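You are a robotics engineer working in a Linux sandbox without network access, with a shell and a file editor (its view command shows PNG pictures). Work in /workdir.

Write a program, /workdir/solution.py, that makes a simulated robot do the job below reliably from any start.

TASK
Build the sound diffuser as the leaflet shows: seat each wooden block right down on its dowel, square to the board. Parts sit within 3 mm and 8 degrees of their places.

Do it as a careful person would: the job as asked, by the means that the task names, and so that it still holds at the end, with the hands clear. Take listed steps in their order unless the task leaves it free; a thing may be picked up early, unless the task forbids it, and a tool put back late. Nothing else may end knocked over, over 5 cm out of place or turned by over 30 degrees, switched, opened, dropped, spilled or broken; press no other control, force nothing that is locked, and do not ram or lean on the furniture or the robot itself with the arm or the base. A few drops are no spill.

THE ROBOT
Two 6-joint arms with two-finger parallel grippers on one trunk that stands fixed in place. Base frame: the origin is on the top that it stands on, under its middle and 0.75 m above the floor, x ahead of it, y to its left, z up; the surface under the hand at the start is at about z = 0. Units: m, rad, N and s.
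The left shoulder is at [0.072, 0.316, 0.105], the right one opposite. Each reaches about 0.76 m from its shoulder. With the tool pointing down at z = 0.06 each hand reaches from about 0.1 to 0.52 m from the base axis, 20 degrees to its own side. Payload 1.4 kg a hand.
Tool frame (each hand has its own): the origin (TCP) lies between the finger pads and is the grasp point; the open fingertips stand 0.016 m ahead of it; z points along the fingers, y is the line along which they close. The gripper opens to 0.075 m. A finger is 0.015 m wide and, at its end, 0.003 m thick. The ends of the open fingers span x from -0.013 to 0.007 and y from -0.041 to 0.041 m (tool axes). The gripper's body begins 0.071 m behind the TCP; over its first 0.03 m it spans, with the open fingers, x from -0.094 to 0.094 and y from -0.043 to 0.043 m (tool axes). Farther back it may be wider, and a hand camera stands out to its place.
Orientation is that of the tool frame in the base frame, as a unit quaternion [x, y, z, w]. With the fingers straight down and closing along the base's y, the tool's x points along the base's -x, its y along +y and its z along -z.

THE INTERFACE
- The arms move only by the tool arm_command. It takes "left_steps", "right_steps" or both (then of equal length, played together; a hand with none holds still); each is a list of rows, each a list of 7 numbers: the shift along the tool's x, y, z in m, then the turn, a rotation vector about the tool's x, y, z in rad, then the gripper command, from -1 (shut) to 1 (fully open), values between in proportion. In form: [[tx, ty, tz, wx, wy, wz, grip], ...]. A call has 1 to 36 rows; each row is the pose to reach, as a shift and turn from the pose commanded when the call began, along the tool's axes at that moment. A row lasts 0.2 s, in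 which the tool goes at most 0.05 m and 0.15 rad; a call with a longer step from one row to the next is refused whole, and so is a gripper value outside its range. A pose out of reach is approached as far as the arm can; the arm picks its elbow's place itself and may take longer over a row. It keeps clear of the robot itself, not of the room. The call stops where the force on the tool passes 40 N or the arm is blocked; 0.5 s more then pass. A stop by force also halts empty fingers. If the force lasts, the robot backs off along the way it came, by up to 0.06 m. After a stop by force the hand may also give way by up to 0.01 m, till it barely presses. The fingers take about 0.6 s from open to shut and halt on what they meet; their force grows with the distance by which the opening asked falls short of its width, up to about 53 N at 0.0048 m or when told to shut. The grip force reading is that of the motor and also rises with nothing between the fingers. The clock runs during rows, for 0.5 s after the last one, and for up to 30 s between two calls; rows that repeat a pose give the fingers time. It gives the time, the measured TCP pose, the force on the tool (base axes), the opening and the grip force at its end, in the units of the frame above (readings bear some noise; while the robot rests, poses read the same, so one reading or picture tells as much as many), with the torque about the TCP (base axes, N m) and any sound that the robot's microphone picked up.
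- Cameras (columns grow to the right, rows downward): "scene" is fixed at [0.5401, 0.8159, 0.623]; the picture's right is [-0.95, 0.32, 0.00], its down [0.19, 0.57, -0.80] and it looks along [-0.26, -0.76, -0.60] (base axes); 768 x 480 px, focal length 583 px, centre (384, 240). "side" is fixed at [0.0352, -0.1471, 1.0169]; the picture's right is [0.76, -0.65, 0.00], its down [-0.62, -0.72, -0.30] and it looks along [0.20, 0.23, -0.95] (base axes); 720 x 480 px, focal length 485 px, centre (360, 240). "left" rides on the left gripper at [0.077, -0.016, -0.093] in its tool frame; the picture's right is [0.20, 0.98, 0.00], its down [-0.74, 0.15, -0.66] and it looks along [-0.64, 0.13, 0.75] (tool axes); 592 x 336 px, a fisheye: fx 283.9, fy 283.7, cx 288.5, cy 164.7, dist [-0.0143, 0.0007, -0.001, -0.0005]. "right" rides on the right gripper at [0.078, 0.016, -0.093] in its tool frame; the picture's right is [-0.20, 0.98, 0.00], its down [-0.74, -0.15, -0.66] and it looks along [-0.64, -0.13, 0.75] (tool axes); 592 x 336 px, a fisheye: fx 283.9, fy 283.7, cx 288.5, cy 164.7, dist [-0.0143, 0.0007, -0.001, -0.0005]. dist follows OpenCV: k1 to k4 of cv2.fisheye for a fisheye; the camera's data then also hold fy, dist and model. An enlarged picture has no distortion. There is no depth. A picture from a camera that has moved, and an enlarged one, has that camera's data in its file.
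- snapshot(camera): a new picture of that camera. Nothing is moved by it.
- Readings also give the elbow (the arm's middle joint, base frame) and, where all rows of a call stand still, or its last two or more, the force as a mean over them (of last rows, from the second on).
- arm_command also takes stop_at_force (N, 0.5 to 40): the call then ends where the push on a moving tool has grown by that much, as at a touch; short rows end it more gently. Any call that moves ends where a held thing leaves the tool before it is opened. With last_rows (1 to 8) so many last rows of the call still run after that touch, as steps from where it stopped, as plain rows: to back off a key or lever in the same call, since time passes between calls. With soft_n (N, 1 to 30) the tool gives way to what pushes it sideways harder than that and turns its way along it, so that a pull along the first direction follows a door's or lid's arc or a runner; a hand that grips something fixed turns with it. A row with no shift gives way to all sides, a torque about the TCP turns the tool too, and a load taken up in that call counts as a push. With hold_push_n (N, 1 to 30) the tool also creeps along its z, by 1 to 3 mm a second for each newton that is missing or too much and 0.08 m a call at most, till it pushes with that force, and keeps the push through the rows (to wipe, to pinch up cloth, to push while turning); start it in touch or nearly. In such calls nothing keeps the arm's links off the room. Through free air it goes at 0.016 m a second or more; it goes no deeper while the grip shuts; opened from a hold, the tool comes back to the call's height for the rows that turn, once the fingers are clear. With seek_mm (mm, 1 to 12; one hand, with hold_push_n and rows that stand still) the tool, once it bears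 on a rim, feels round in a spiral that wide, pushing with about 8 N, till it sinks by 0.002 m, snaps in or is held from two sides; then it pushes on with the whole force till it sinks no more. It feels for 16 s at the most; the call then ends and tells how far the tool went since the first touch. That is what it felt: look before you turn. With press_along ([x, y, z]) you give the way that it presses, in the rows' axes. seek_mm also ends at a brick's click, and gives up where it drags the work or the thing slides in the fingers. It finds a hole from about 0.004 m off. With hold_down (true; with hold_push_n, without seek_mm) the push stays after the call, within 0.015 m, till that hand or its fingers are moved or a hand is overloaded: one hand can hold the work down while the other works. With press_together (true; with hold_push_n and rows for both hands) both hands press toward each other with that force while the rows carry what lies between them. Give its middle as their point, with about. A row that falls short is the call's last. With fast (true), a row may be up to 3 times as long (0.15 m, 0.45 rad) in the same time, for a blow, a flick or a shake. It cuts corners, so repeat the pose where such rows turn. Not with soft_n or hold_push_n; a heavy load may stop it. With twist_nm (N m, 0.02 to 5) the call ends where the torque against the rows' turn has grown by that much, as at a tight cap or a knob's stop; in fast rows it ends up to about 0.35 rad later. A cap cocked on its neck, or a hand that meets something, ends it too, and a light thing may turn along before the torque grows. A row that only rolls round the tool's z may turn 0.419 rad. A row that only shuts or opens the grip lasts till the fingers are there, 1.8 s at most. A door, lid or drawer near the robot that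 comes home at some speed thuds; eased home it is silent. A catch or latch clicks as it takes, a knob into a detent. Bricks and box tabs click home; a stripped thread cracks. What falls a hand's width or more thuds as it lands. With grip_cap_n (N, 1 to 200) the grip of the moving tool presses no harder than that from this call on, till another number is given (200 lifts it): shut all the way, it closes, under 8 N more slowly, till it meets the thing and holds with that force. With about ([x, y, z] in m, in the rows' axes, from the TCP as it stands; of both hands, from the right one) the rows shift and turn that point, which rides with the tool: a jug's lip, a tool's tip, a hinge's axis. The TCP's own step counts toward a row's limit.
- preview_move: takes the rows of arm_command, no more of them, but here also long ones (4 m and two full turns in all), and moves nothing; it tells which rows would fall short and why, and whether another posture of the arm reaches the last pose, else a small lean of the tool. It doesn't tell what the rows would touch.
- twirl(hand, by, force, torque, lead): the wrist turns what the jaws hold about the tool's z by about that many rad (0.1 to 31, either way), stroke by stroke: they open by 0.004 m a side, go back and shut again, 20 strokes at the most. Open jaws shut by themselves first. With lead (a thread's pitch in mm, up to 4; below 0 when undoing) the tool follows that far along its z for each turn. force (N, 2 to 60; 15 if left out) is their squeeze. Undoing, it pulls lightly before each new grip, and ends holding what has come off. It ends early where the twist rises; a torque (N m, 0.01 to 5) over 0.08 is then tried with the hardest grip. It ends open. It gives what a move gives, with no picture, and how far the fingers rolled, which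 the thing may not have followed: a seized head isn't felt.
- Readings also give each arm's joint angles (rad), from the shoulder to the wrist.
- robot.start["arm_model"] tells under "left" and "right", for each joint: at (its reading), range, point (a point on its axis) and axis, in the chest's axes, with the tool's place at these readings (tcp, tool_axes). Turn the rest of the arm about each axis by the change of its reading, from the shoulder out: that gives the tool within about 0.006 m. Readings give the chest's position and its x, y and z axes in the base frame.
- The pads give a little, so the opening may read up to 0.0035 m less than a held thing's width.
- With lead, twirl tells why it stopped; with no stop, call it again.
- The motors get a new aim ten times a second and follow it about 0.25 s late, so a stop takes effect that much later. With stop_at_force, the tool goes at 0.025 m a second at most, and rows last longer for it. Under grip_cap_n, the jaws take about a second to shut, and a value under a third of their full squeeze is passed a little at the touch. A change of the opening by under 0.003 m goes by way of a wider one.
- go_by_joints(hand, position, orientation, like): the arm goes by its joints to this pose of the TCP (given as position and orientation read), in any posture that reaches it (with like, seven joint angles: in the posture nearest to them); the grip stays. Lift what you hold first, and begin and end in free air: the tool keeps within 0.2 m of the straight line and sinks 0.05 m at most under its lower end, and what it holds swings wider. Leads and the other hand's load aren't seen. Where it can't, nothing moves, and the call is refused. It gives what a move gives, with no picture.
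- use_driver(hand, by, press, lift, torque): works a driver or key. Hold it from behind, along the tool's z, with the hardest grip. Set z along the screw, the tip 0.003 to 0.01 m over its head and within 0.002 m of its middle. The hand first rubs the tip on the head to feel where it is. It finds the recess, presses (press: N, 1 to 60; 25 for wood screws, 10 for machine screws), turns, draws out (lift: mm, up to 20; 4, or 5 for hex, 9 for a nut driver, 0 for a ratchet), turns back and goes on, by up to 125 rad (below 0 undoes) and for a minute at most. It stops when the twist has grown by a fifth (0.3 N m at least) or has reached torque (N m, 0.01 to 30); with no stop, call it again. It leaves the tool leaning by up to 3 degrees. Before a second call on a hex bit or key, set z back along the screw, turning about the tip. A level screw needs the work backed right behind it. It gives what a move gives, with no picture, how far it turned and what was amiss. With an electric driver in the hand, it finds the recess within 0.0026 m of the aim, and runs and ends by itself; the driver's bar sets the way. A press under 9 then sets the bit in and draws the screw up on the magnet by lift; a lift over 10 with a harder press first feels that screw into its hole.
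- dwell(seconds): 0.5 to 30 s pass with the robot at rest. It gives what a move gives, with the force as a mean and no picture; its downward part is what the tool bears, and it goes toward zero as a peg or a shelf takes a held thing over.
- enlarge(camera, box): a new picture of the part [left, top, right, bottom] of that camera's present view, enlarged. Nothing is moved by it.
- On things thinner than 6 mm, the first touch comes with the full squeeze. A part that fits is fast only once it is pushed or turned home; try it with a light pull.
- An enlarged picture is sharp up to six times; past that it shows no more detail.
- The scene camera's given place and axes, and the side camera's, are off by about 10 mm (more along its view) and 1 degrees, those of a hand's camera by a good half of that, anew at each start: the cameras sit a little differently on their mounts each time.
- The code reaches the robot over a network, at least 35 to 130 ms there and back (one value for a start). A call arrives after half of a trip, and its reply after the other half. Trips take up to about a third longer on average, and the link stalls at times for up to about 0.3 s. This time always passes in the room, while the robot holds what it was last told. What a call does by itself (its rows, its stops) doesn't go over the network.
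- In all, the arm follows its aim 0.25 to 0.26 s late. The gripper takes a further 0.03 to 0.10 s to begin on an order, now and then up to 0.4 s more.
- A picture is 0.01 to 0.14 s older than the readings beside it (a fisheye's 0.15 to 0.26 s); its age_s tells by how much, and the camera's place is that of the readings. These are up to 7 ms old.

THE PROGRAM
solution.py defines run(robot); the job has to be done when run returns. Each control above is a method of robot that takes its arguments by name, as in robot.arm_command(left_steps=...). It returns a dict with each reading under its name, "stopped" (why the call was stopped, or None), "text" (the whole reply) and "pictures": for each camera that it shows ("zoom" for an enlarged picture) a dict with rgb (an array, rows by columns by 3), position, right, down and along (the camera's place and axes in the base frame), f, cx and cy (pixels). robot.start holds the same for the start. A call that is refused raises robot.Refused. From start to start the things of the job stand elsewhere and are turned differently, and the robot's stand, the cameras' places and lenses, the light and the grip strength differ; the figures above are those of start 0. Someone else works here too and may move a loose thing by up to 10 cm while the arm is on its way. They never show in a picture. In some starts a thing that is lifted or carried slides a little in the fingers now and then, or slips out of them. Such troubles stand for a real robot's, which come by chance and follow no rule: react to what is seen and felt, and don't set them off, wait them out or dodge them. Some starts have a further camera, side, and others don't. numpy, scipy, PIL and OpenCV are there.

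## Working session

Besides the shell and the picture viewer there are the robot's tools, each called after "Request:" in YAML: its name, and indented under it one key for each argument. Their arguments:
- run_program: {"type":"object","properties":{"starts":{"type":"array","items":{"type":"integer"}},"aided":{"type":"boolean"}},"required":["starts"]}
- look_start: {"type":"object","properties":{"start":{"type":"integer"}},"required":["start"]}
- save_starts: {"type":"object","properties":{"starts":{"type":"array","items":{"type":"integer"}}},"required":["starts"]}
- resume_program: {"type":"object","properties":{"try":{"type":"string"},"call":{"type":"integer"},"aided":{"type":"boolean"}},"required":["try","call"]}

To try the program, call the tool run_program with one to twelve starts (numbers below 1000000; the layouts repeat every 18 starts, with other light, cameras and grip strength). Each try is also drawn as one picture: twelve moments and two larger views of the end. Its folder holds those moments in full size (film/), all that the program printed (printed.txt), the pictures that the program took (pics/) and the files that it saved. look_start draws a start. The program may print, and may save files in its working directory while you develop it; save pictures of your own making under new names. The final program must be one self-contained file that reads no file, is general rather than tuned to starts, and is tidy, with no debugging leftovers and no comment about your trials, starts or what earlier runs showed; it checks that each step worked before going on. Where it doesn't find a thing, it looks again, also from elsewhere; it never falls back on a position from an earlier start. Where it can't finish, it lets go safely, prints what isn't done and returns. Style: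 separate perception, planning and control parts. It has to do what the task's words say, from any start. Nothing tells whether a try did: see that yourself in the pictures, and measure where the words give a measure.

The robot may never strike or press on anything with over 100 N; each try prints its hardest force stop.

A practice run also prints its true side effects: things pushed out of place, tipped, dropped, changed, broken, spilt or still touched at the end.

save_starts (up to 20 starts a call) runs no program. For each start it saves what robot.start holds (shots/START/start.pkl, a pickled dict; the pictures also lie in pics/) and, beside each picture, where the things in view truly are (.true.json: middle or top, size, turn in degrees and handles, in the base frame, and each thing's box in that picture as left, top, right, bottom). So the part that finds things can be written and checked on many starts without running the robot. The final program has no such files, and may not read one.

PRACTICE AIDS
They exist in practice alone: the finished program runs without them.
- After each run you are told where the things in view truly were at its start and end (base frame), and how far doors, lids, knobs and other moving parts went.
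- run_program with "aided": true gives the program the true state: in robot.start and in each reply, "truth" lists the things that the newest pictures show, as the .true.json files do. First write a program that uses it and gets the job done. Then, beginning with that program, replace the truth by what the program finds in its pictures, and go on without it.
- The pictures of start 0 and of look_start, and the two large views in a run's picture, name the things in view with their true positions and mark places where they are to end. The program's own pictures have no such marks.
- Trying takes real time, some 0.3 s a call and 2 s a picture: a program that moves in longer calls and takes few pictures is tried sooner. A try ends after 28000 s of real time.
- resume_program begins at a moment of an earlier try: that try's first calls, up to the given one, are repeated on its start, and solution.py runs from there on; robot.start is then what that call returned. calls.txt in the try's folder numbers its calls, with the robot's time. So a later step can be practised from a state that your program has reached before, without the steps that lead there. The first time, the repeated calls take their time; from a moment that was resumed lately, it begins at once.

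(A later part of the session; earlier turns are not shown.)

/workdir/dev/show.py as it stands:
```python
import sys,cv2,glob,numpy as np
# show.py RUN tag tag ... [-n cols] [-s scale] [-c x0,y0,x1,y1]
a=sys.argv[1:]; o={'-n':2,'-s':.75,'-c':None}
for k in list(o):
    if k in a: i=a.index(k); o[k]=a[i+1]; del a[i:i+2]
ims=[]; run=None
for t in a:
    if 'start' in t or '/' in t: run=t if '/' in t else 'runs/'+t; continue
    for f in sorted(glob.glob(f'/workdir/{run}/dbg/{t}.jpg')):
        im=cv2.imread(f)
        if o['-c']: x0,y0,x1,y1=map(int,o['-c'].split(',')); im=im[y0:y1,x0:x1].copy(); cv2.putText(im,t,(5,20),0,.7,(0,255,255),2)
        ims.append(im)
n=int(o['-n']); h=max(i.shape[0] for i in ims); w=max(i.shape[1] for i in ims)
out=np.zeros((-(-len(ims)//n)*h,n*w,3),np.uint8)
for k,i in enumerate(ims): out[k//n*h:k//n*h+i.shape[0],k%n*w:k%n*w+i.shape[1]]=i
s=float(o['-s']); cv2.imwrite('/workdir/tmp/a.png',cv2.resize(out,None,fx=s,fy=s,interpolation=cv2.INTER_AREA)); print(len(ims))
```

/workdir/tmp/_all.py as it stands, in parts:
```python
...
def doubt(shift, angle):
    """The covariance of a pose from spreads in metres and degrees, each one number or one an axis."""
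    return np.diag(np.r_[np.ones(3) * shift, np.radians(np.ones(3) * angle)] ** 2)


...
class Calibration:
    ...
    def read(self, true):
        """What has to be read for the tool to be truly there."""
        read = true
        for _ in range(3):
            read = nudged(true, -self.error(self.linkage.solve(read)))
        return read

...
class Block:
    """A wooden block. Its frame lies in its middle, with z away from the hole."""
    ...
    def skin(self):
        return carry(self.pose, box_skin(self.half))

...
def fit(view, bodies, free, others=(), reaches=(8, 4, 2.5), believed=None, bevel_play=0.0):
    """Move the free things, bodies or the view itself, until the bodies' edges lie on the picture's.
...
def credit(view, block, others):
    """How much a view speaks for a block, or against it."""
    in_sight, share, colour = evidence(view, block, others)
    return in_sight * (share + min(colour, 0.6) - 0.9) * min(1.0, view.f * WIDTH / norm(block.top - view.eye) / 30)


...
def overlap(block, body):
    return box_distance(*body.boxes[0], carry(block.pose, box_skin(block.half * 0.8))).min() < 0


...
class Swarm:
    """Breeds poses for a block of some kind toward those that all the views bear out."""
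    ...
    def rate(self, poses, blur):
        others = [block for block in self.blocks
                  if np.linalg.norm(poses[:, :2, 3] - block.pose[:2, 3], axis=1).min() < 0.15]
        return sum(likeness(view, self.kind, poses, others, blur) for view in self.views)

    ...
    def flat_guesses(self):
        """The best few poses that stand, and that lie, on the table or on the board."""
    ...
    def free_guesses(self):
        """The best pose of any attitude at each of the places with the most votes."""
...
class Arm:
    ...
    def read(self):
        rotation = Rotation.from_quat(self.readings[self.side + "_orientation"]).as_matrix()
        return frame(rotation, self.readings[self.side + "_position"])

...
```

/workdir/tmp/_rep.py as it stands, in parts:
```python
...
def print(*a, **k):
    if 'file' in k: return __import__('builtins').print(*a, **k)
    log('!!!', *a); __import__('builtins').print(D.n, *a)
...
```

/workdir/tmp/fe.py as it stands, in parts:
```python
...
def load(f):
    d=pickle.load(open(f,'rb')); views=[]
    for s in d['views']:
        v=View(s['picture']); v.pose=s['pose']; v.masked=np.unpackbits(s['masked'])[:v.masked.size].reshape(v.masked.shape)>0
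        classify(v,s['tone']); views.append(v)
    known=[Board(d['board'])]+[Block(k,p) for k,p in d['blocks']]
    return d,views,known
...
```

```bash
cd /workdir; python3 dev/show.py 026_start31 'f360_*' 'f398_0' -n 3 -s .45; cat parts/35_room.py
```

```text
6


# ======================================================================================
# Perception: the room as a whole
# ======================================================================================

# The robot's own body between the arms, as boxes: the trunk, and the foot and the pole of its mast.
TRUNK = ((upright([-0.1, 0, 0.04]), np.array([0.11, 0.25, 0.05])),
         (upright([0, 0, 0.025]), np.array([0.045, 0.045, 0.025])),
         (upright([-0.03, 0, 0.3]), np.array([0.05, 0.025, 0.3])))


class Clutter:
    """Whatever else stands on the table: the space behind which too few pictures show the bare table."""

    STEP, HEIGHT = 0.01, 0.155

    def __init__(self):
        self.places = table_grid(self.STEP)[:, :, None] + np.outer(np.arange(0, self.HEIGHT + 0.06, self.STEP), UP)
        self.free = self.places[..., 2] > self.HEIGHT
        self.field = None
        self.settle([])

    def carve(self, views, bodies):
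        looks, clear = np.zeros((2, *self.free.shape))
        solids = [carry(pose, box_corners(half)) for pose, half in (body.boxes[0] for body in bodies)]
        for view in views:
            rough = cv2.morphologyEx(np.log(view.smooth + 15), cv2.MORPH_GRADIENT, np.ones((3, 3))).max(2) > 0.22
            bare = cv2.erode(view.colours["table"] * ~rough, np.ones((2, 2)))
            pixels = view.project(self.places)
            shown = view.shows(pixels, 1) & (sample(view.cover(map(view.local, solids), 2), pixels) == 0)
            looks += shown
            clear += shown & (sample(bare, pixels) > 127)
        self.free |= (clear > 0.3 * looks) | (clear > 3) & (self.places[..., 2] > 0)
        self.settle(bodies)

    def settle(self, bodies):
        """Leave out the known bodies, specks and what would float, and measure the distances to the rest."""
        for body in bodies:
            self.free |= (box_distance(*body.boxes[0], self.places[:, :, 1]) < body.surround)[..., None]
        heights = np.logical_and.accumulate(~self.free, axis=2).sum(2)
        patches = ndimage.label(heights, np.ones((3, 3)))[0]
        heights = ndimage.grey_closing(heights * (np.bincount(patches.ravel()) > 3)[patches], 3)
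        standing = np.arange(self.free.shape[2]) < heights[..., None]
        self.field = (ndimage.distance_transform_edt(~standing) - ndimage.distance_transform_edt(standing)) * self.STEP

    def distance(self, points):
        at = (points - self.places[0, 0, 0]) / self.STEP
        above = np.maximum(points[..., 2] - self.places[0, 0, -1, 2], 0)
        return ndimage.map_coordinates(self.field, np.moveaxis(at, -1, 0), order=1, mode="nearest") + above


class Room:
    """The board and the blocks, kept up to date from pictures; those in a hand are only counted."""

    SUREST = doubt([0.0005, 0.0005, 0.0002], [0.2, 0.2, 0.6])

    def __init__(self):
        self.board, self.blocks, self.carried, self.clutter = None, [], [], Clutter()

    def hand_out(self, block):
        self.blocks.remove(block)
        self.carried.append(block)
        block.cell, block.proven, block.searches = None, True, 0

    def take_back(self, block):
        self.carried.remove(block)
        self.blocks.append(block)

    def bodies(self, *without):
        """The board and the blocks whose places are known."""
        blocks = [block for block in self.blocks if not block.lost and block not in without]
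        return blocks if self.board is None else [self.board, *blocks]

    def boxes(self, *without):
        return [box for body in self.bodies(*without) + self.lost() for box in body.boxes] + list(TRUNK)

    def loose(self, kind=None):
        return [block for block in self.blocks if block.cell is None and not block.lost and kind in (None, block.kind)]

    def seated(self):
        return {block.cell: block for block in self.blocks if block.cell is not None}

    def lost(self):
        return [block for block in self.blocks if block.lost]

    def missing(self):
        """The kinds of which fewer blocks are known than the leaflet uses."""
        known = [block.kind for block in self.blocks + self.carried]
        return [kind for kind in LENGTHS if known.count(kind) < sum(row.count(kind) for row in PLAN)]

    def in_doubt(self, kind):
        return kind in self.missing() or not all(block.proven for block in self.loose(kind))

    def forget_unproven(self, kind):
        self.blocks = [block for block in self.blocks if block.proven or block.kind != kind]

    def open_cells(self, kind):
        return [cell for cell in CELLS if PLAN[cell[0]][cell[1]] == kind and cell not in self.seated()]

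    def crooked(self):
        """The seated blocks that are not right down or not square to the board."""
        return [block for block in self.seated().values() if block.foot[2] > BOARD_TOP + 0.0025
                or abs(off_square(yaw_of(block.pose) - yaw_of(self.board.pose))) > np.radians(5)]

    def vague_distance(self, points):
        """How far points are from the clutter, and from where a lost block may now be."""
        distances = [box_distance(upright(block.pose[:3, 3] * [1, 1, 0]), np.array([0.12, 0.12, block.length]), points)
                     for block in self.lost()]
        return np.min([self.clutter.distance(points)] + distances, axis=0)

    def locate(self, view, covariance, believed=None, reaches=(12, 7, 4, 2.5)):
        """Fit a view to the room, and the blocks with it. Gives the view's covariance, or None."""
        blocks = [block for block in self.blocks if not block.lost and view.shows(view.project(block.skin)).any()]
        former = {thing: thing.pose for thing in [view, *blocks]}
        free = {view: covariance, **{block: block.doubt for block in blocks}}
        edges = fit(view, [self.board, *blocks], free, reaches=reaches, believed=believed)
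        confirmed = 0
        for body in edges.bodies:
            count, share = edges.support(body)
            confirmed += count * (share > 0.6)
            if body is not self.board and (count < 8 or share <= 0.6):
                body.pose = former.pop(body)
        if confirmed < 12 or confirmed < 0.35 * len(edges.owner):
            for thing, pose in former.items():
                thing.pose = pose
            return None
        for block in blocks:
            if block in former:
                block.doubt = np.diag(np.minimum(np.diag(block.doubt), np.diag(edges.doubts[block] + self.SUREST)))
        return edges.doubts[view]

    def review(self, view):
        """Mark the blocks that a located view should show and does not, and see if one was only moved aside."""
        for block in self.blocks:
            if view.f * WIDTH / norm(block.pose[:3, 3] - view.eye) > 16 and (block.proven or not block.lost):
                in_sight, share, colour = evidence(view, block, self.bodies(block))
                if in_sight > 0.4 and share > 0.7 and colour > 0.4:
                    block.lost = False
                    self.check_way_up(view, block)
                elif in_sight > 0.4 and share < (0.55 if colour < 0.15 else 0.35):
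                    block.lost = True
        for block in self.lost():
            if block.proven and block.stands:
                for found in find_blocks(view, self.bodies(), [block.kind]):
                    if block.lost and norm(found.pose[:3, 3] - block.pose[:3, 3]) < 0.12:
                        block.pose, block.doubt, block.lost, block.proven = found.pose, found.doubt, False, False

    def check_way_up(self, view, block):
        if np.isfinite(block.way_up):
            block.way_up += hole_evidence(view, block, self.bodies(block))
        if block.way_up < 0:
            block.pose, block.way_up = block.pose @ frame(turn([np.pi, 0, 0])), -block.way_up

    def seek(self, views, points):
        """Look round some points for the lost and missing blocks, however they may lie."""
        area = np.column_stack([points.min(0), points.max(0)])[:2].ravel()
        for kind in LENGTHS:
            while kind in self.missing() + [block.kind for block in self.lost()]:
                block = find_strayed(views, kind, self.bodies(), area)
                if block is None:
                    break
                for view in views:
                    self.check_way_up(view, block)
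                self.enter(block)

    def enter(self, found):
        """Take a block that was found for the nearest lost one of its kind, or for one that was missing."""
        gaps = {block: norm(block.pose[:3, 3] - found.pose[:3, 3]) for block in self.lost() if block.kind == found.kind}
        if gaps:
            block = min(gaps, key=lambda block: (block.cell is not None and gaps[block] > 0.003, gaps[block]))
            block.lost = False
            if block.cell is None or gaps[block] > 0.003:
                block.pose, block.doubt, block.way_up = found.pose, found.doubt, found.way_up
                block.cell, block.proven = None, False
        else:
            self.blocks.append(found)
            self.clutter.settle(self.bodies())

    def collect(self, views):
        """Find the blocks in located views, and keep those that the views together bear out best."""
        for view in views:
            self.blocks += find_blocks(view, self.bodies())
        for _ in range(2):
            for view in views:
                self.locate(view, doubt(0.002, 0.3), reaches=(6, 4, 2.5))
        credits = {block: sum(credit(view, block, self.bodies(block)) for view in views) for block in self.blocks}
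        self.blocks = []
        for block in sorted(credits, key=credits.get, reverse=True):
            if credits[block] > 0 and block.kind in self.missing():
                self.blocks.append(block)
        self.clutter.carve(views, self.bodies())
```

View /workdir/tmp/a.png

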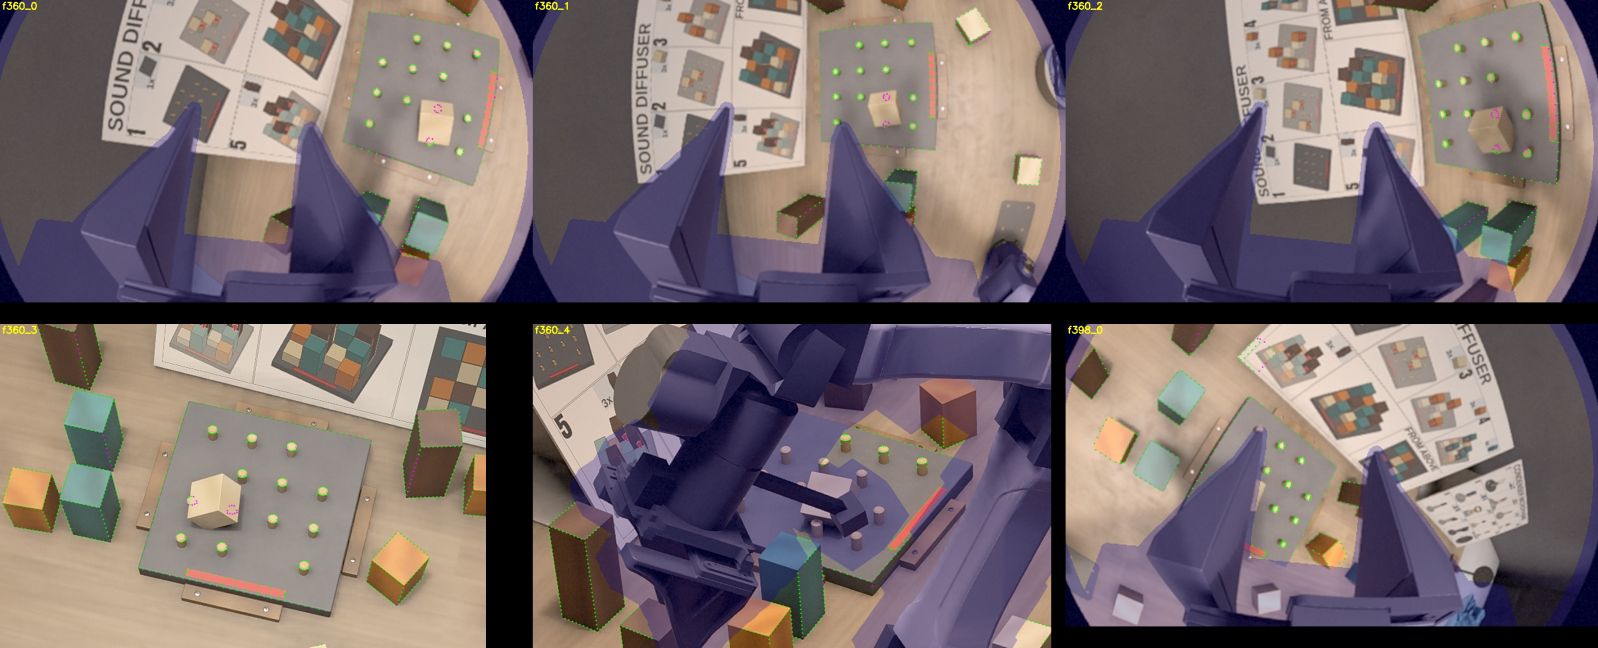

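```bash
cd /workdir; ls dev tmp/*.py; ls runs/*/fallen*.pkl | wc -l; cat dev/fallen.py 2>/dev/null | head -60
```

```text
tmp/_all.py
tmp/_rep.py
tmp/ang.py
tmp/bare.py
tmp/bare2.py
tmp/bias.py
tmp/boot.py
tmp/both.py
tmp/carve_dump.py
tmp/col.py
tmp/cv.py
tmp/d33.py
tmp/det.py
tmp/dia.py
tmp/drops.py
tmp/e1.py
tmp/e2.py
tmp/e3.py
tmp/edit1.py
tmp/edit2.py
tmp/edit3.py
tmp/edit4.py
tmp/err.py
tmp/exp1.py
tmp/fe.py
tmp/fe1.py
tmp/fe2.py
tmp/fe3.py
tmp/fe4.py
tmp/fe5.py
tmp/fin.py
tmp/fine.py
tmp/g.py
tmp/geo.py
tmp/ghost.py
tmp/heldcol.py
tmp/k.py
tmp/look.py
tmp/m.py
tmp/m2.py
tmp/m3.py
tmp/m4.py
tmp/mkfall.py
tmp/noside.py
tmp/oor.py
tmp/p0.py
tmp/plan.py
tmp/probe.py
tmp/probefit.py
tmp/probefit2.py
tmp/q.py
tmp/r30.py
tmp/r38.py
tmp/r52.py
tmp/room38.py
tmp/self.py
tmp/self2.py
tmp/self3.py
tmp/self4.py
tmp/shorts.py
tmp/showloads.py
tmp/side.py
tmp/side2.py
tmp/slide.py
tmp/sub.py
tmp/surv.py
tmp/three.py
tmp/thud.py
tmp/tone2.py
tmp/tone3.py

dev:
__pycache__
build.sh
debug.py
kin.py
lib.py
loadset.py
replay.py
show.py
295
```

```bash
cd /workdir; ls -lt tmp/*.py | head -14; cat tmp/fe.py; cat tmp/fe5.py; cat parts/20_edges.py
```

```text
-rw-r--r-- 1 agent agent    322 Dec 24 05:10 tmp/look.py
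-rw-r--r-- 1 agent agent   2302 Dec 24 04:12 tmp/shorts.py
-rw-r--r-- 1 agent agent 116520 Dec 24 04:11 tmp/_all.py
-rw-r--r-- 1 agent agent    875 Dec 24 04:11 tmp/dia.py
-rw-r--r-- 1 agent agent   1977 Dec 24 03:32 tmp/three.py
-rw-r--r-- 1 agent agent   1335 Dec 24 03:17 tmp/fe5.py
-rw-r--r-- 1 agent agent    894 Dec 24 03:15 tmp/tone3.py
-rw-r--r-- 1 agent agent   1570 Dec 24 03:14 tmp/tone2.py
-rw-r--r-- 1 agent agent   1674 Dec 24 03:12 tmp/cv.py
-rw-r--r-- 1 agent agent    699 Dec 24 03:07 tmp/carve_dump.py
-rw-r--r-- 1 agent agent    826 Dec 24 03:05 tmp/r38.py
-rw-r--r-- 1 agent agent   1809 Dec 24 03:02 tmp/room38.py
-rw-r--r-- 1 agent agent   1785 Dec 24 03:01 tmp/side2.py
-rw-r--r-- 1 agent agent   1341 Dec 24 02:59 tmp/side.py
exec(open('/workdir/dev/lib.py').read())
CASES=pickle.load(open('/workdir/tmp/fall.pkl','rb'))
def load(f):
    d=pickle.load(open(f,'rb')); views=[]
    for s in d['views']:
        v=View(s['picture']); v.pose=s['pose']; v.masked=np.unpackbits(s['masked'])[:v.masked.size].reshape(v.masked.shape)>0
        classify(v,s['tone']); views.append(v)
    known=[Board(d['board'])]+[Block(k,p) for k,p in d['blocks']]
    return d,views,known
def crops(views,b,known,p,size=70):
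    ims=[]
    for v in views:
        c=v.project(p[None])[0]
        k=300/ (v.f*.13/norm(p-v.eye))
        e=[]
        if b is not None:
            e=Edges(v,[b],known,spacing=3)
            if len(e.owner): e.search(3)
        im=draw(v,e,k=1) if False else (255*(v.rgb[...,::-1]/255)**.7).astype(np.uint8)
        im[v.masked]=im[v.masked]*.7+np.array([50,0,0])
        M=np.array([[k,0,150-k*c[0]],[0,k,150-k*c[1]]]); o=cv2.warpAffine(im,M,(300,300),flags=cv2.INTER_CUBIC)
        if b is not None and len(e.owner):
            _,g,w=e.misses(1.5)
            for q,ok in zip(e.seen()[1],(abs(g)<1.5)&(w>0)): cv2.circle(o,tuple(np.rint((q-c)*k+150).astype(int).tolist()),1,(0,255,0) if ok else (255,0,255),-1)
        ims.append(o)
    return (ims+[np.zeros((300,300,3),np.uint8)]*8)[:6]
def case(name): return next(c for c in CASES if name in c[0])
import sys; PART=int(sys.argv[1]); __name__='m'
exec(open('/workdir/tmp/tone2.py').read())
CASES=pickle.load(open('/workdir/tmp/fall.pkl','rb')); TT={}
def right(pose,c):
    t=np.degrees(lean_of(pose))
    return any(norm(pose[:3,3]-p)<.007 and min(abs(t-tt),abs(180-t-tt))<7 for p,y,tt in c)
for f,kind,c,found,area,n in CASES[PART::2]:
    run=f.split('/')[1]
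    try:
        if run not in TT: TT[run]=true_tones(run)
    except Exception as e: continue
    tt,who=TT[run]; d=pickle.load(open(f,'rb')); views=[]
    if any(not 4.4<t[0]<5.4 or abs(t[0]-4.7)<1e-9 for t in tt.values()): continue
    for s in d['views']:
        v=View(s['picture']); v.pose=s['pose']; v.masked=np.unpackbits(s['masked'])[:v.masked.size].reshape(v.masked.shape)>0
        classify(v,tt[who[tuple(np.round(v.picture['position'],4))]] if v.fisheye is not None else s['tone']); views.append(v)
    known=[Board(d['board'])]+[Block(k,p) for k,p in d['blocks']]
    b=find_strayed(views,kind,known,area)
    there=any(area[0]<p[0]<area[1] and area[2]<p[1]<area[3] for p,_,_ in c)
    verdict=lambda pose: 'none' if pose is None else 'right' if right(pose,c) else 'near' if any(norm(pose[:3,3]-p)<.04 for p,_,_ in c) else 'FAR'
    print(f,kind,'there' if there else 'absent','was',verdict(found),'now',verdict(b and b.pose),b and b.pose[:3,3],flush=True)


# ======================================================================================
# Perception: pictures, shapes, and fitting the one to the other
# ======================================================================================


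class View:
    """A picture with its camera, whose pose is `given` as the robot reports it and `pose` as fitted."""

    FISHEYE_RIM = 1.05  # radians from the axis; farther out the picture is black

    def __init__(self, picture):
        self.picture = picture
        self.rgb = np.asarray(picture["rgb"])
        self.smooth = cv2.GaussianBlur(np.float32(self.rgb), (0, 0), 0.6)
        self.size = np.array(self.rgb.shape[1::-1])
        self.f = picture["f"]
        self.focal = np.array([self.f, picture.get("fy", self.f)])
        self.centre = np.array([picture["cx"], picture["cy"]]) - 0.5
        self.fisheye = np.r_[picture["dist"][::-1], 1] if picture.get("model") == "fisheye" else None
        self.given = frame_of([picture[axis] for axis in ("right", "down", "along")], picture["position"])
        self.pose = self.given.copy()
        self.masked = np.zeros(self.rgb.shape[:2], bool)
        if self.fisheye is not None:
            rows, columns = np.indices(self.masked.shape)
            self.masked = np.hypot(columns - self.centre[0], rows - self.centre[1]) > self.FISHEYE_RIM * self.f
        self.colours = None

    @property
    def eye(self):
        return self.pose[:3, 3]

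    def local(self, points):
        return (points - self.eye) @ self.pose[:3, :3]

    def pixels(self, local):
        depth = local[..., 2:]
        scale = 1 / np.maximum(depth, 0.005)
        if self.fisheye is not None:
            radius = np.maximum(np.linalg.norm(local[..., :2], axis=-1, keepdims=True), 1e-9)
            angle = np.minimum(np.arctan2(radius, depth), 1.5)
            scale = angle * np.polyval(self.fisheye, angle ** 2) / radius
        return np.where(depth > 0.005, self.focal * local[..., :2] * scale + self.centre, -1e4)

    def project(self, points):
        return self.pixels(self.local(points))

    def shows(self, pixels, border=3):
        inside = ((pixels >= border) & (pixels <= self.size - 1 - border)).all(-1)
        at = np.clip(np.rint(pixels), 0, self.size - 1).astype(int)
        return inside & ~self.masked[at[..., 1], at[..., 0]]

    def cover(self, solids, grow):
        """A picture of what the hulls of these sets of points (camera frame) cover, and `grow` pixels round them."""
        shares = np.linspace(0, 1, 5)[:, None, None, None]
        image = np.zeros(self.masked.shape, np.uint8)
        for corners in solids:
            points = (shares * corners + (1 - shares) * corners[:, None]).reshape(-1, 3)
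            points = points[points[:, 2] > 0.006]
            if len(points):
                hull = cv2.convexHull(np.rint(self.pixels(points)).astype(np.int32))
                cv2.fillConvexPoly(image, hull, 1)
                cv2.polylines(image, [hull], True, 1, max(1, int(2 * grow)))
        return image

    def mask(self, solids, grow):
        self.masked |= self.cover(solids, grow) > 0

    def mask_balls(self, balls, grow):
        """Leave out what these balls (x, y, z, radius) cover when grown by so many metres."""
        ways = np.vstack([unit(box_corners(np.ones(3))), np.eye(3), -np.eye(3)])
        self.mask(self.local(balls[:, :3])[:, None] + (balls[:, 3, None, None] + grow) * ways, 0)


def sample(image, pixels):
    """Values of an image between its pixels, for an array of places of any shape."""
    flat = pixels.reshape(-1, 2).astype(np.float32)
    grid = np.zeros((len(flat) // 1024 + 1, 1024, 2), np.float32)
    grid.reshape(-1, 2)[:len(flat)] = flat
    layers = image.reshape(*image.shape[:2], -1)
    values = [cv2.remap(np.ascontiguousarray(layers[..., k:k + 4]), grid, None, cv2.INTER_LINEAR,
                        borderMode=cv2.BORDER_REPLICATE).reshape(grid.shape[0] * 1024, -1)
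              for k in range(0, layers.shape[2], 4)]
    return np.hstack(values)[:len(flat)].reshape(pixels.shape[:-1] + image.shape[2:])


def box_outline(half, eye, pixel, bevel=BEVEL):
    """Points on the edges of a box that face the eye, the edges' directions, and the way outward
    (zero where both faces show). `pixel` is the angle between two points."""
    points, tangents, outward = [], [], []
    axes = np.eye(3)
    for along, s, t in itertools.product(range(3), (-1, 1), (-1, 1)):
        a, b = (along + 1) % 3, (along + 2) % 3
        heights = np.array([s * eye[a] - half[a], t * eye[b] - half[b]])
        facing = (heights > 0).sum()
        if facing == 0 or facing == 2 and heights.min() < 0.05 * heights.max():  # too near the outline to tell
            continue
        middle = s * (half[a] - bevel) * axes[a] + t * (half[b] - bevel) * axes[b]
        ends = unit(middle + np.outer((-1, 1), half[along] * axes[along]) - eye)
        count = int(np.clip(norm(ends[0] - ends[1]) / pixel, 2, 28))
        way = unit(s * axes[a] + t * axes[b])
        if facing == 1:
            side = unit(np.cross(axes[along], eye - middle))
            way = side * np.sign(side @ way)
        elif way[2] > 0.5:
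            middle = middle - bevel * UP  # a bevel is lit like the top beside it
        steps = ((np.arange(count) + 0.5) / count * 2 - 1) * (half[along] - 0.0015)
        points.append(middle + bevel * way + np.outer(steps, axes[along]))
        tangents.append(np.tile(axes[along], (count, 1)))
        outward.append(np.tile(way * (facing == 1), (count, 1)))
    if not points:
        return np.zeros((3, 0, 3))
    return np.stack([np.vstack(points), np.vstack(tangents), np.vstack(outward)])


class Block:
    """A wooden block. Its frame lies in its middle, with z away from the hole."""

    surround = 0.022  # the table this near is taken to be bare

    def __init__(self, kind, pose):
        self.kind, self.pose = kind, pose
        self.length = LENGTHS[kind]
        self.half = np.array([WIDTH, WIDTH, self.length]) / 2
        self.doubt = doubt([0.004, 0.004, 1e-5], [1e-3, 1e-3, 5])
        self.cell, self.lost = None, False
        self.proven = True  # not so from when it has strayed till a hand has gripped it again
        self.searches = 0  # how often it was searched for in that time
        self.way_up = np.inf  # the weight of the evidence that the hole is at the foot

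    @property
    def boxes(self):
        return [(self.pose, self.half)]

    @property
    def skin(self):
        return carry(self.pose, box_skin(self.half))

    def outline(self, eye, pixel):
        return box_outline(self.half, eye, pixel)

    def hides(self, eye, points, grow=0.0):
        return behind_box(self.pose, self.half + grow, eye, points)

    @property
    def top(self):
        return carry(self.pose, UP * self.length / 2)

    @property
    def foot(self):
        return carry(self.pose, -UP * self.length / 2)

    @property
    def at_rest(self):
        """The nearest pose with a face flat on the table."""
        axis = np.abs(self.pose[2, :3]).argmax()
        normal = self.pose[:3, axis] * np.sign(self.pose[2, axis])
        righted = turn(unit(np.cross(normal, UP)) * np.arccos(min(normal[2], 1))) @ self.pose[:3, :3]
        return frame(righted, [*self.pose[:2, 3], self.half[axis]])

    @property
    def rests(self):
        twist = twist_between(self.pose, self.at_rest)
        return abs(twist[2]) < 0.004 and norm(twist[3:]) < 0.08

    @property
    def stands(self):
        return self.rests and self.pose[2, 2] > 0.9

    def loosen(self, shift, angle):
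        """Allow for its being so many metres and degrees from its pose: along the table if it rests on it."""
        self.doubt = doubt(shift, angle)
        if self.rests:
            self.pose, self.doubt = self.at_rest, doubt([shift, shift, 1e-5], [1e-3, 1e-3, angle])


class Board:
    """The back board. Its frame lies on the table under its middle, with x away from the red strip."""

    surround = 0.03

    def __init__(self, pose):
        self.pose = pose
        self.half = np.array([BOARD_SIDE, BOARD_SIDE, BOARD_TOP]) / 2

    @property
    def boxes(self):
        """The slab, the cleats that hold it at the middle of each side, and the dowels."""
        slab, dowel = self.half * [1, 1, 2], np.array([DOWEL_RADIUS, DOWEL_RADIUS, DOWEL_TOP])
        cleats = [np.array([0.116, 0.052, 0.011]), np.array([0.052, 0.116, 0.011])]
        return ([(self.pose, half) for half in (slab, *cleats)]
                + [(self.pose @ upright([*xy, 0]), dowel) for xy in CELLS.values()])

    def outline(self, eye, pixel):
        lift = UP * BOARD_TOP / 2
        slab = box_outline(self.half, eye - lift, 1.5 * pixel)
        slab[0] += lift
        parts = [slab[:, slab[0, :, 2] > 0.6 * BOARD_TOP]]
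        x0, x1, y0, y1 = STRIP
        parts += [np.array([[[x, y, BOARD_TOP]], [[0, 1, 0]], [[out, 0, 0]]])
                  for x, out in ((x0, -1), (x1, 1)) for y in np.linspace(y0 + 0.004, y1 - 0.004, 9)]
        parts += [np.array([[[x, y, BOARD_TOP]], [[1, 0, 0]], [[0, out, 0]]])
                  for y, out in ((y0, -1), (y1, 1)) for x in np.linspace(x0 + 0.003, x1 - 0.003, 3)]
        parts += [self.dowel_outline(place, eye) for place in CELLS.values()]
        edges = np.concatenate(parts, axis=1)
        hidden = np.zeros(edges.shape[1], bool)
        for place in CELLS.values():
            other = np.linalg.norm(edges[0, :, :2] - place, axis=1) > 2 * DOWEL_RADIUS
            half = np.array([DOWEL_RADIUS, DOWEL_RADIUS, DOWEL_TOP / 2]) + 0.0005
            hidden |= other & behind_box(upright([*place, DOWEL_TOP / 2]), half, eye, edges[0])
        return edges[:, ~hidden]

    @staticmethod
    def dowel_outline(place, eye):
        toward = eye - [*place, DOWEL_TOP]
        rise = np.arctan2(toward[2], norm(toward[:2]))
        angles = np.arctan2(toward[1], toward[0]) + np.radians([90, 90, -90, -90, 150, 180, 210, -30, 0, 30])
        out = np.column_stack([np.cos(angles), np.sin(angles), np.zeros(10)])
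        shoulder = DOWEL_TOP - DOWEL_CHAMFER
        heights = np.array([shoulder - 0.002, shoulder - 0.007] * 2 + [shoulder] * 6)
        points = [*place, 0] + DOWEL_RADIUS * out + np.outer(heights, UP)
        if rise < np.pi / 4:
            points[4:7] += DOWEL_CHAMFER * (UP - out[4:7])
        tangents = np.cross(UP, out)
        tangents[:4] = UP
        if rise > 1.2:
            points[:4, 2], tangents[:4] = shoulder, np.cross(UP, out[:4])
        out[7:] = 0
        return np.stack([points, tangents, out])

    def hides(self, eye, points, grow=0.0):
        return behind_box(self.pose @ upright(UP * BOARD_TOP / 2), self.half - 0.0005, eye, points)

    def seat(self, cell, length):
        """The pose of a block of this length that sits right down on the cell's dowel."""
        return self.pose @ upright([*CELLS[cell], BOARD_TOP + length / 2])


class Edges:
    """The edges that some bodies should show in a view, as points that ride with the bodies.

    An edge between two faces may show up to `bevel_play` higher, as it does where a top lies in shadow.
    """

    def __init__(self, view, bodies, others=(), spacing=6.0, bevel_play=0.0):
        self.view, self.bodies, self.bevel_play = view, list(bodies), bevel_play
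        parts, owners = [np.zeros((3, 0, 3))], [np.zeros(0, int)]
        for index, body in enumerate(self.bodies):
            parts.append(body.outline(carry(inverse(body.pose), view.eye), spacing / view.f))
            owners.append(np.full(parts[-1].shape[1], index))
        self.parts, self.owner = np.concatenate(parts, axis=1), np.concatenate(owners)
        self.total = np.bincount(self.owner, minlength=len(self.bodies))
        points = self.placed()[0]
        keep = view.shows(view.project(points))
        for index, body in enumerate(self.bodies + list(others)):
            keep &= ~(body.hides(view.eye, points, 0.0007) & (self.owner != index))
        self.parts, self.owner = self.parts[:, keep], self.owner[keep]

    def placed(self):
        poses = np.array([body.pose for body in self.bodies]).reshape(-1, 4, 4)[self.owner]
        parts = np.einsum("nij,knj->kni", poses[:, :3, :3], self.parts)
        parts[0] += poses[:, :3, 3]
        return parts

    def seen(self):
        """The points in the room and in the picture, and the edges' normals in the picture."""
        points, tangents, outward = self.placed()
        pixels = self.view.project(points)
        along = unit(self.view.project(points + 1e-4 * tangents) - pixels)
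        normals = along[:, ::-1] * [1, -1]
        flip = ((self.view.project(points + 1e-4 * outward) - pixels) * normals).sum(1) < 0
        return points, pixels, np.where(flip[:, None], -normals, normals)

    def search(self, reach, keep=3):
        """Look across every edge for the sharpest changes of colour, `reach` pixels to each side."""
        points, pixels, self.normals = self.seen()
        play = (self.slopes(points) @ UP * self.bevel_play * ~self.parts[2].any(1))[:, None]
        self.play = np.minimum(play, 0), np.maximum(play, 0)
        offsets = np.arange(-reach - 2, reach + 2.01, 0.5)
        line = pixels[:, None] + offsets[:, None] * self.normals[:, None]
        along = self.normals[:, None, ::-1] * [1, -1]
        profile = sum(sample(self.view.smooth, line + k * along) for k in (-1.5, 0, 1.5)) / 3
        step = np.linalg.norm(profile[:, 2:] - profile[:, :-2], axis=-1)
        level = np.linalg.norm(profile[:, 1:-1], axis=-1)
        before, here, after = step[:, :-2], step[:, 1:-1], step[:, 2:]
        strength = here / (2.0 + 0.022 * level[:, 1:-1])
        strength *= (here >= before) & (here > after) & (strength > 1) & (np.abs(offsets[2:-2]) <= reach)
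        strength *= here > 0.6 * cv2.dilate(here, np.ones((1, 11), np.uint8))
        place = offsets[2:-2] + 0.25 * (before - after) / np.minimum(before - 2 * here + after, -1e-6)
        best = np.argsort(-strength, axis=1)[:, :keep]
        self.found = np.take_along_axis(place, best, 1) + (pixels * self.normals).sum(1)[:, None]
        self.strength = np.take_along_axis(strength, best, 1)

    def misses(self, scale):
        """For each point: how far the likeliest edge found lies from it, and how much that counts."""
        points = self.placed()[0]
        gaps = self.found - (self.view.project(points) * self.normals).sum(1)[:, None]
        gaps -= np.clip(gaps, *self.play)
        weights = np.minimum(self.strength / 3, 1) / (1 + (gaps / scale) ** 2) ** 2
        rows, best = np.arange(len(gaps)), weights.argmax(1)
        return points, gaps[rows, best], weights[rows, best]

    def slopes(self, points):
        """Pixels across the edge for each metre that a point moves."""
        moved = self.view.project(points + 1e-5 * np.eye(3)[:, None]) - self.view.project(points)
        return (moved * self.normals).sum(2).T / 1e-5

    def support(self, body=None, tolerance=1.3):
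        """How many points were looked for, and the share of them with an edge where it should be."""
        mine = np.ones(len(self.owner), bool) if body is None else self.owner == self.bodies.index(body)
        if not mine.any():
            return 0, 0.0
        _, gaps, weights = self.misses(tolerance)
        return int(mine.sum()), float(((np.abs(gaps) < tolerance) & (weights > 0))[mine].mean())


def fit(view, bodies, free, others=(), reaches=(8, 4, 2.5), believed=None, bevel_play=0.0):
    """Move the free things, bodies or the view itself, until the bodies' edges lie on the picture's.

    `free` maps each such thing to the covariance about its present pose, or for the view about the
    `believed` one. Returns the edges at the end, with `doubts`, the covariances that remain.
    """
    things = list(free)
    believed = np.array([believed if thing is view and believed is not None else thing.pose for thing in things])
    system = stiffness = block_diag(*[np.linalg.inv(free[thing]) for thing in things])
    for reach in reaches:
        edges = Edges(view, bodies, others, bevel_play=bevel_play)
        if not len(edges.owner):
            break
        edges.search(reach)
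        for scale in np.maximum(reach * np.array([0.8, 0.6, 0.45, 0.35, 0.3]), 0.8):
            points, gaps, weights = edges.misses(scale)
            slopes = edges.slopes(points)
            columns = []
            for thing in things:
                sign = -1.0 if thing is view else (edges.owner == edges.bodies.index(thing))[:, None]
                columns.append(sign * np.hstack([slopes, np.cross(points - thing.pose[:3, 3], slopes)]))
            jacobian = np.hstack(columns)
            weighted = jacobian.T * (weights / (0.7 + 0.25 * scale) ** 2)
            drift = twist_between(believed, np.array([thing.pose for thing in things])).ravel()
            system = weighted @ jacobian + stiffness
            step = np.linalg.solve(system, weighted @ gaps - stiffness @ drift)
            for thing, twist in zip(things, step.reshape(-1, 6)):
                thing.pose = nudged(thing.pose, twist)
    remaining = np.linalg.inv(system)
    edges.doubts = {thing: remaining[6 * k:6 * k + 6, 6 * k:6 * k + 6] for k, thing in enumerate(things)}
    return edges
```

```bash
cd /workdir; cat > tmp/fe6.py <<'E'
exec(open('/workdir/tmp/fe.py').read())
for n in sys.argv[2:]:
    d,views,known=load(f'runs/{sys.argv[1]}/fallen{n}.pkl'); kind=d['kind']
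    sw=Swarm(views,kind,known,d['area'])
    print(n,d['area'],[(t['centre'],t.get('tilt')) for t in d['truth']], 'max vote',sw.votes.max(), sw.grid.reshape(-1,3)[sw.votes.argmax()])
    for tag,poses in ('flat',sw.flat_guesses()),('free',sw.free_guesses()):
        for pose in poses:
            block=Block(kind,pose); block.doubt=doubt(.002,3)
            for view in views: block.doubt=fit(view,[block],{block:block.doubt},known,(4,2.5)).doubts[block]+doubt(.0004,.4)
            print(' ',tag,pose[:3,3],pose[:3,2],'rate %.2f'%sw.rate(pose[None],.0015)[0],'->',block.pose[:3,3],block.pose[:3,2],'low %.3f'%block.skin[:,2].min(),[overlap(block,b) for b in known].count(True),'credit %.2f'%sum(credit(v,block,known) for v in views))
E
python3 tmp/fe6.py 026_start31 360 376 422
```

```text
360 [ 0.211  0.451 -0.073  0.167] [([0.158, -0.062, 0.015], 0), ([0.063, 0.145, 0.015], 0), ([0.298, 0.068, 0.042], 37)] max vote 0.6911837327523602 [0.451 0.063 0.06 ]
  flat [0.3   0.068 0.033] [0. 0. 1.] rate -0.28 -> [0.298 0.067 0.034] [-0.008  0.014  1.   ] low 0.018 0 credit -0.30
  flat [0.464 0.064 0.015] [0. 0. 1.] rate 0.17 -> [0.463 0.063 0.015] [-0.016 -0.058  0.998] low -0.001 0 credit -0.11
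  flat [0.459 0.025 0.015] [0. 0. 1.] rate -0.42 -> [0.459 0.026 0.015] [ 0.006 -0.007  1.   ] low 0.000 0 credit -0.72
  flat [0.464 0.064 0.015] [0. 0. 1.] rate 0.18 -> [0.464 0.063 0.015] [-0.007 -0.015  1.   ] low -0.000 0 credit -0.24
  flat [0.463 0.064 0.02 ] [0.806 0.592 0.   ] rate -0.05 -> [0.462 0.065 0.02 ] [ 0.807  0.59  -0.006] low -0.001 0 credit -0.31
  flat [0.449 0.043 0.02 ] [-0.96   0.281  0.   ] rate -0.32 -> [0.449 0.044 0.019] [-0.967  0.252  0.02 ] low -0.001 0 credit -0.12
  flat [0.303 0.065 0.038] [0.884 0.468 0.   ] rate -0.38 -> [0.303 0.065 0.038] [ 0.862  0.507 -0.014] low 0.017 0 credit -0.93
  flat [ 0.472 -0.076  0.02 ] [-0.863  0.506  0.   ] rate 0.11 -> [ 0.472 -0.076  0.021] [-0.865  0.502 -0.002] low 0.001 0 credit -0.02
  free [0.461 0.064 0.052] [-0.137 -0.942 -0.307] rate 0.62 -> [0.461 0.063 0.052] [-0.113 -0.928 -0.355] low 0.024 0 credit 0.33
  free [0.461 0.155 0.04 ] [ 0.287 -0.933 -0.218] rate 0.85 -> [0.461 0.155 0.039] [ 0.273 -0.932 -0.238] low 0.009 0 credit 0.56
  free [ 0.461 -0.076  0.028] [ 0.93  -0.243  0.278] rate 0.42 -> [ 0.461 -0.076  0.029] [ 0.921 -0.238  0.309] low -0.003 0 credit 0.24
376 [ 0.211  0.451 -0.073  0.167] [([0.158, -0.062, 0.015], 0), ([0.063, 0.145, 0.015], 0), ([0.298, 0.068, 0.042], 37)] max vote 0.7190268700072622 [0.451 0.055 0.044]
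  flat [0.464 0.064 0.015] [0. 0. 1.] rate 0.09 -> [0.463 0.062 0.015] [-0.018 -0.008  1.   ] low -0.001 0 credit -0.42
  flat [0.3   0.067 0.033] [0. 0. 1.] rate -0.60 -> [0.3   0.067 0.032] [-0.005  0.004  1.   ] low 0.017 0 credit -0.79
  flat [0.463 0.023 0.015] [0. 0. 1.] rate -0.55 -> [0.462 0.024 0.015] [-0.018  0.009  1.   ] low -0.000 0 credit -1.14
  flat [0.464 0.064 0.015] [0. 0. 1.] rate 0.09 -> [0.462 0.064 0.015] [-0.007 -0.014  1.   ] low -0.001 0 credit -0.29
  flat [0.302 0.061 0.038] [0.977 0.212 0.   ] rate -0.62 -> [0.303 0.06  0.036] [ 0.982  0.18  -0.05 ] low 0.015 0 credit -0.62
  flat [0.464 0.061 0.02 ] [-0.782  0.623  0.   ] rate -0.17 -> [0.464 0.063 0.019] [-0.776  0.63  -0.043] low -0.002 0 credit -0.51
  flat [0.447 0.036 0.02 ] [ 0.993 -0.116  0.   ] rate -0.77 -> [0.448 0.036 0.018] [ 0.984 -0.176 -0.029] low -0.003 0 credit -0.58
  flat [ 0.47  -0.073  0.02 ] [-0.984  0.176  0.   ] rate 0.21 -> [ 0.469 -0.071  0.021] [-0.985  0.172 -0.018] low -0.000 0 credit 0.09
  free [0.461 0.06  0.039] [-0.249  0.82   0.515] rate 0.64 -> [0.461 0.061 0.038] [-0.233  0.856  0.461] low 0.008 0 credit 0.39
  free [ 0.46  -0.076  0.029] [ 0.93  -0.223  0.291] rate 0.72 -> [ 0.46  -0.076  0.03 ] [ 0.919 -0.223  0.326] low -0.002 0 credit 0.19
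  free [0.461 0.154 0.042] [ 0.301 -0.929 -0.216] rate 0.70 -> [0.46  0.154 0.042] [ 0.264 -0.935 -0.236] low 0.013 0 credit 0.37
422 [0.349 0.589 0.038 0.278] [([0.158, -0.062, 0.015], 0), ([0.063, 0.145, 0.015], 0), ([0.298, 0.068, 0.042], 37)] max vote 0.6659404502541756 [0.469 0.062 0.028]
  flat [0.477 0.068 0.015] [0. 0. 1.] rate 0.13 -> [0.476 0.069 0.017] [ 0.018 -0.018  1.   ] low 0.001 0 credit -0.04
  flat [0.479 0.155 0.015] [0. 0. 1.] rate 0.03 -> [0.478 0.155 0.016] [0.02 0.01 1.  ] low 0.000 0 credit -0.28
  flat [0.476 0.049 0.015] [0. 0. 1.] rate 0.07 -> [0.477 0.048 0.015] [-0.002 -0.029  1.   ] low -0.001 0 credit 0.12
  flat [0.478 0.134 0.015] [0. 0. 1.] rate -0.05 -> [0.477 0.135 0.017] [-0.006  0.014  1.   ] low 0.002 0 credit -0.35
  flat [0.477 0.066 0.02 ] [0.189 0.982 0.   ] rate 0.19 -> [0.477 0.066 0.021] [ 0.205  0.979 -0.002] low -0.000 0 credit 0.01
  flat [0.473 0.155 0.02 ] [1.    0.012 0.   ] rate -0.07 -> [0.473 0.155 0.021] [ 1.    -0.004 -0.01 ] low -0.000 0 credit -0.05
  flat [0.461 0.062 0.02 ] [-0.739  0.674  0.   ] rate 0.12 -> [0.461 0.063 0.019] [-0.728  0.684  0.047] low -0.002 0 credit -0.38
  flat [0.472 0.048 0.02 ] [0.997 0.081 0.   ] rate 0.15 -> [0.472 0.047 0.021] [ 0.999  0.02  -0.025] low -0.001 0 credit 0.27
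  free [0.47  0.068 0.026] [0.008 0.956 0.292] rate 0.61 -> [0.47  0.069 0.026] [-0.047  0.941  0.335] low -0.002 0 credit 0.21
  free [0.455 0.066 0.049] [-0.155 -0.938 -0.311] rate 0.49 -> [0.457 0.066 0.049] [-0.151 -0.938 -0.312] low 0.018 0 credit 0.28
  free [0.505 0.059 0.079] [-0.283 -0.663  0.693] rate 0.22 -> [0.506 0.058 0.078] [-0.3   -0.624  0.722] low 0.048 0 credit -0.55
```

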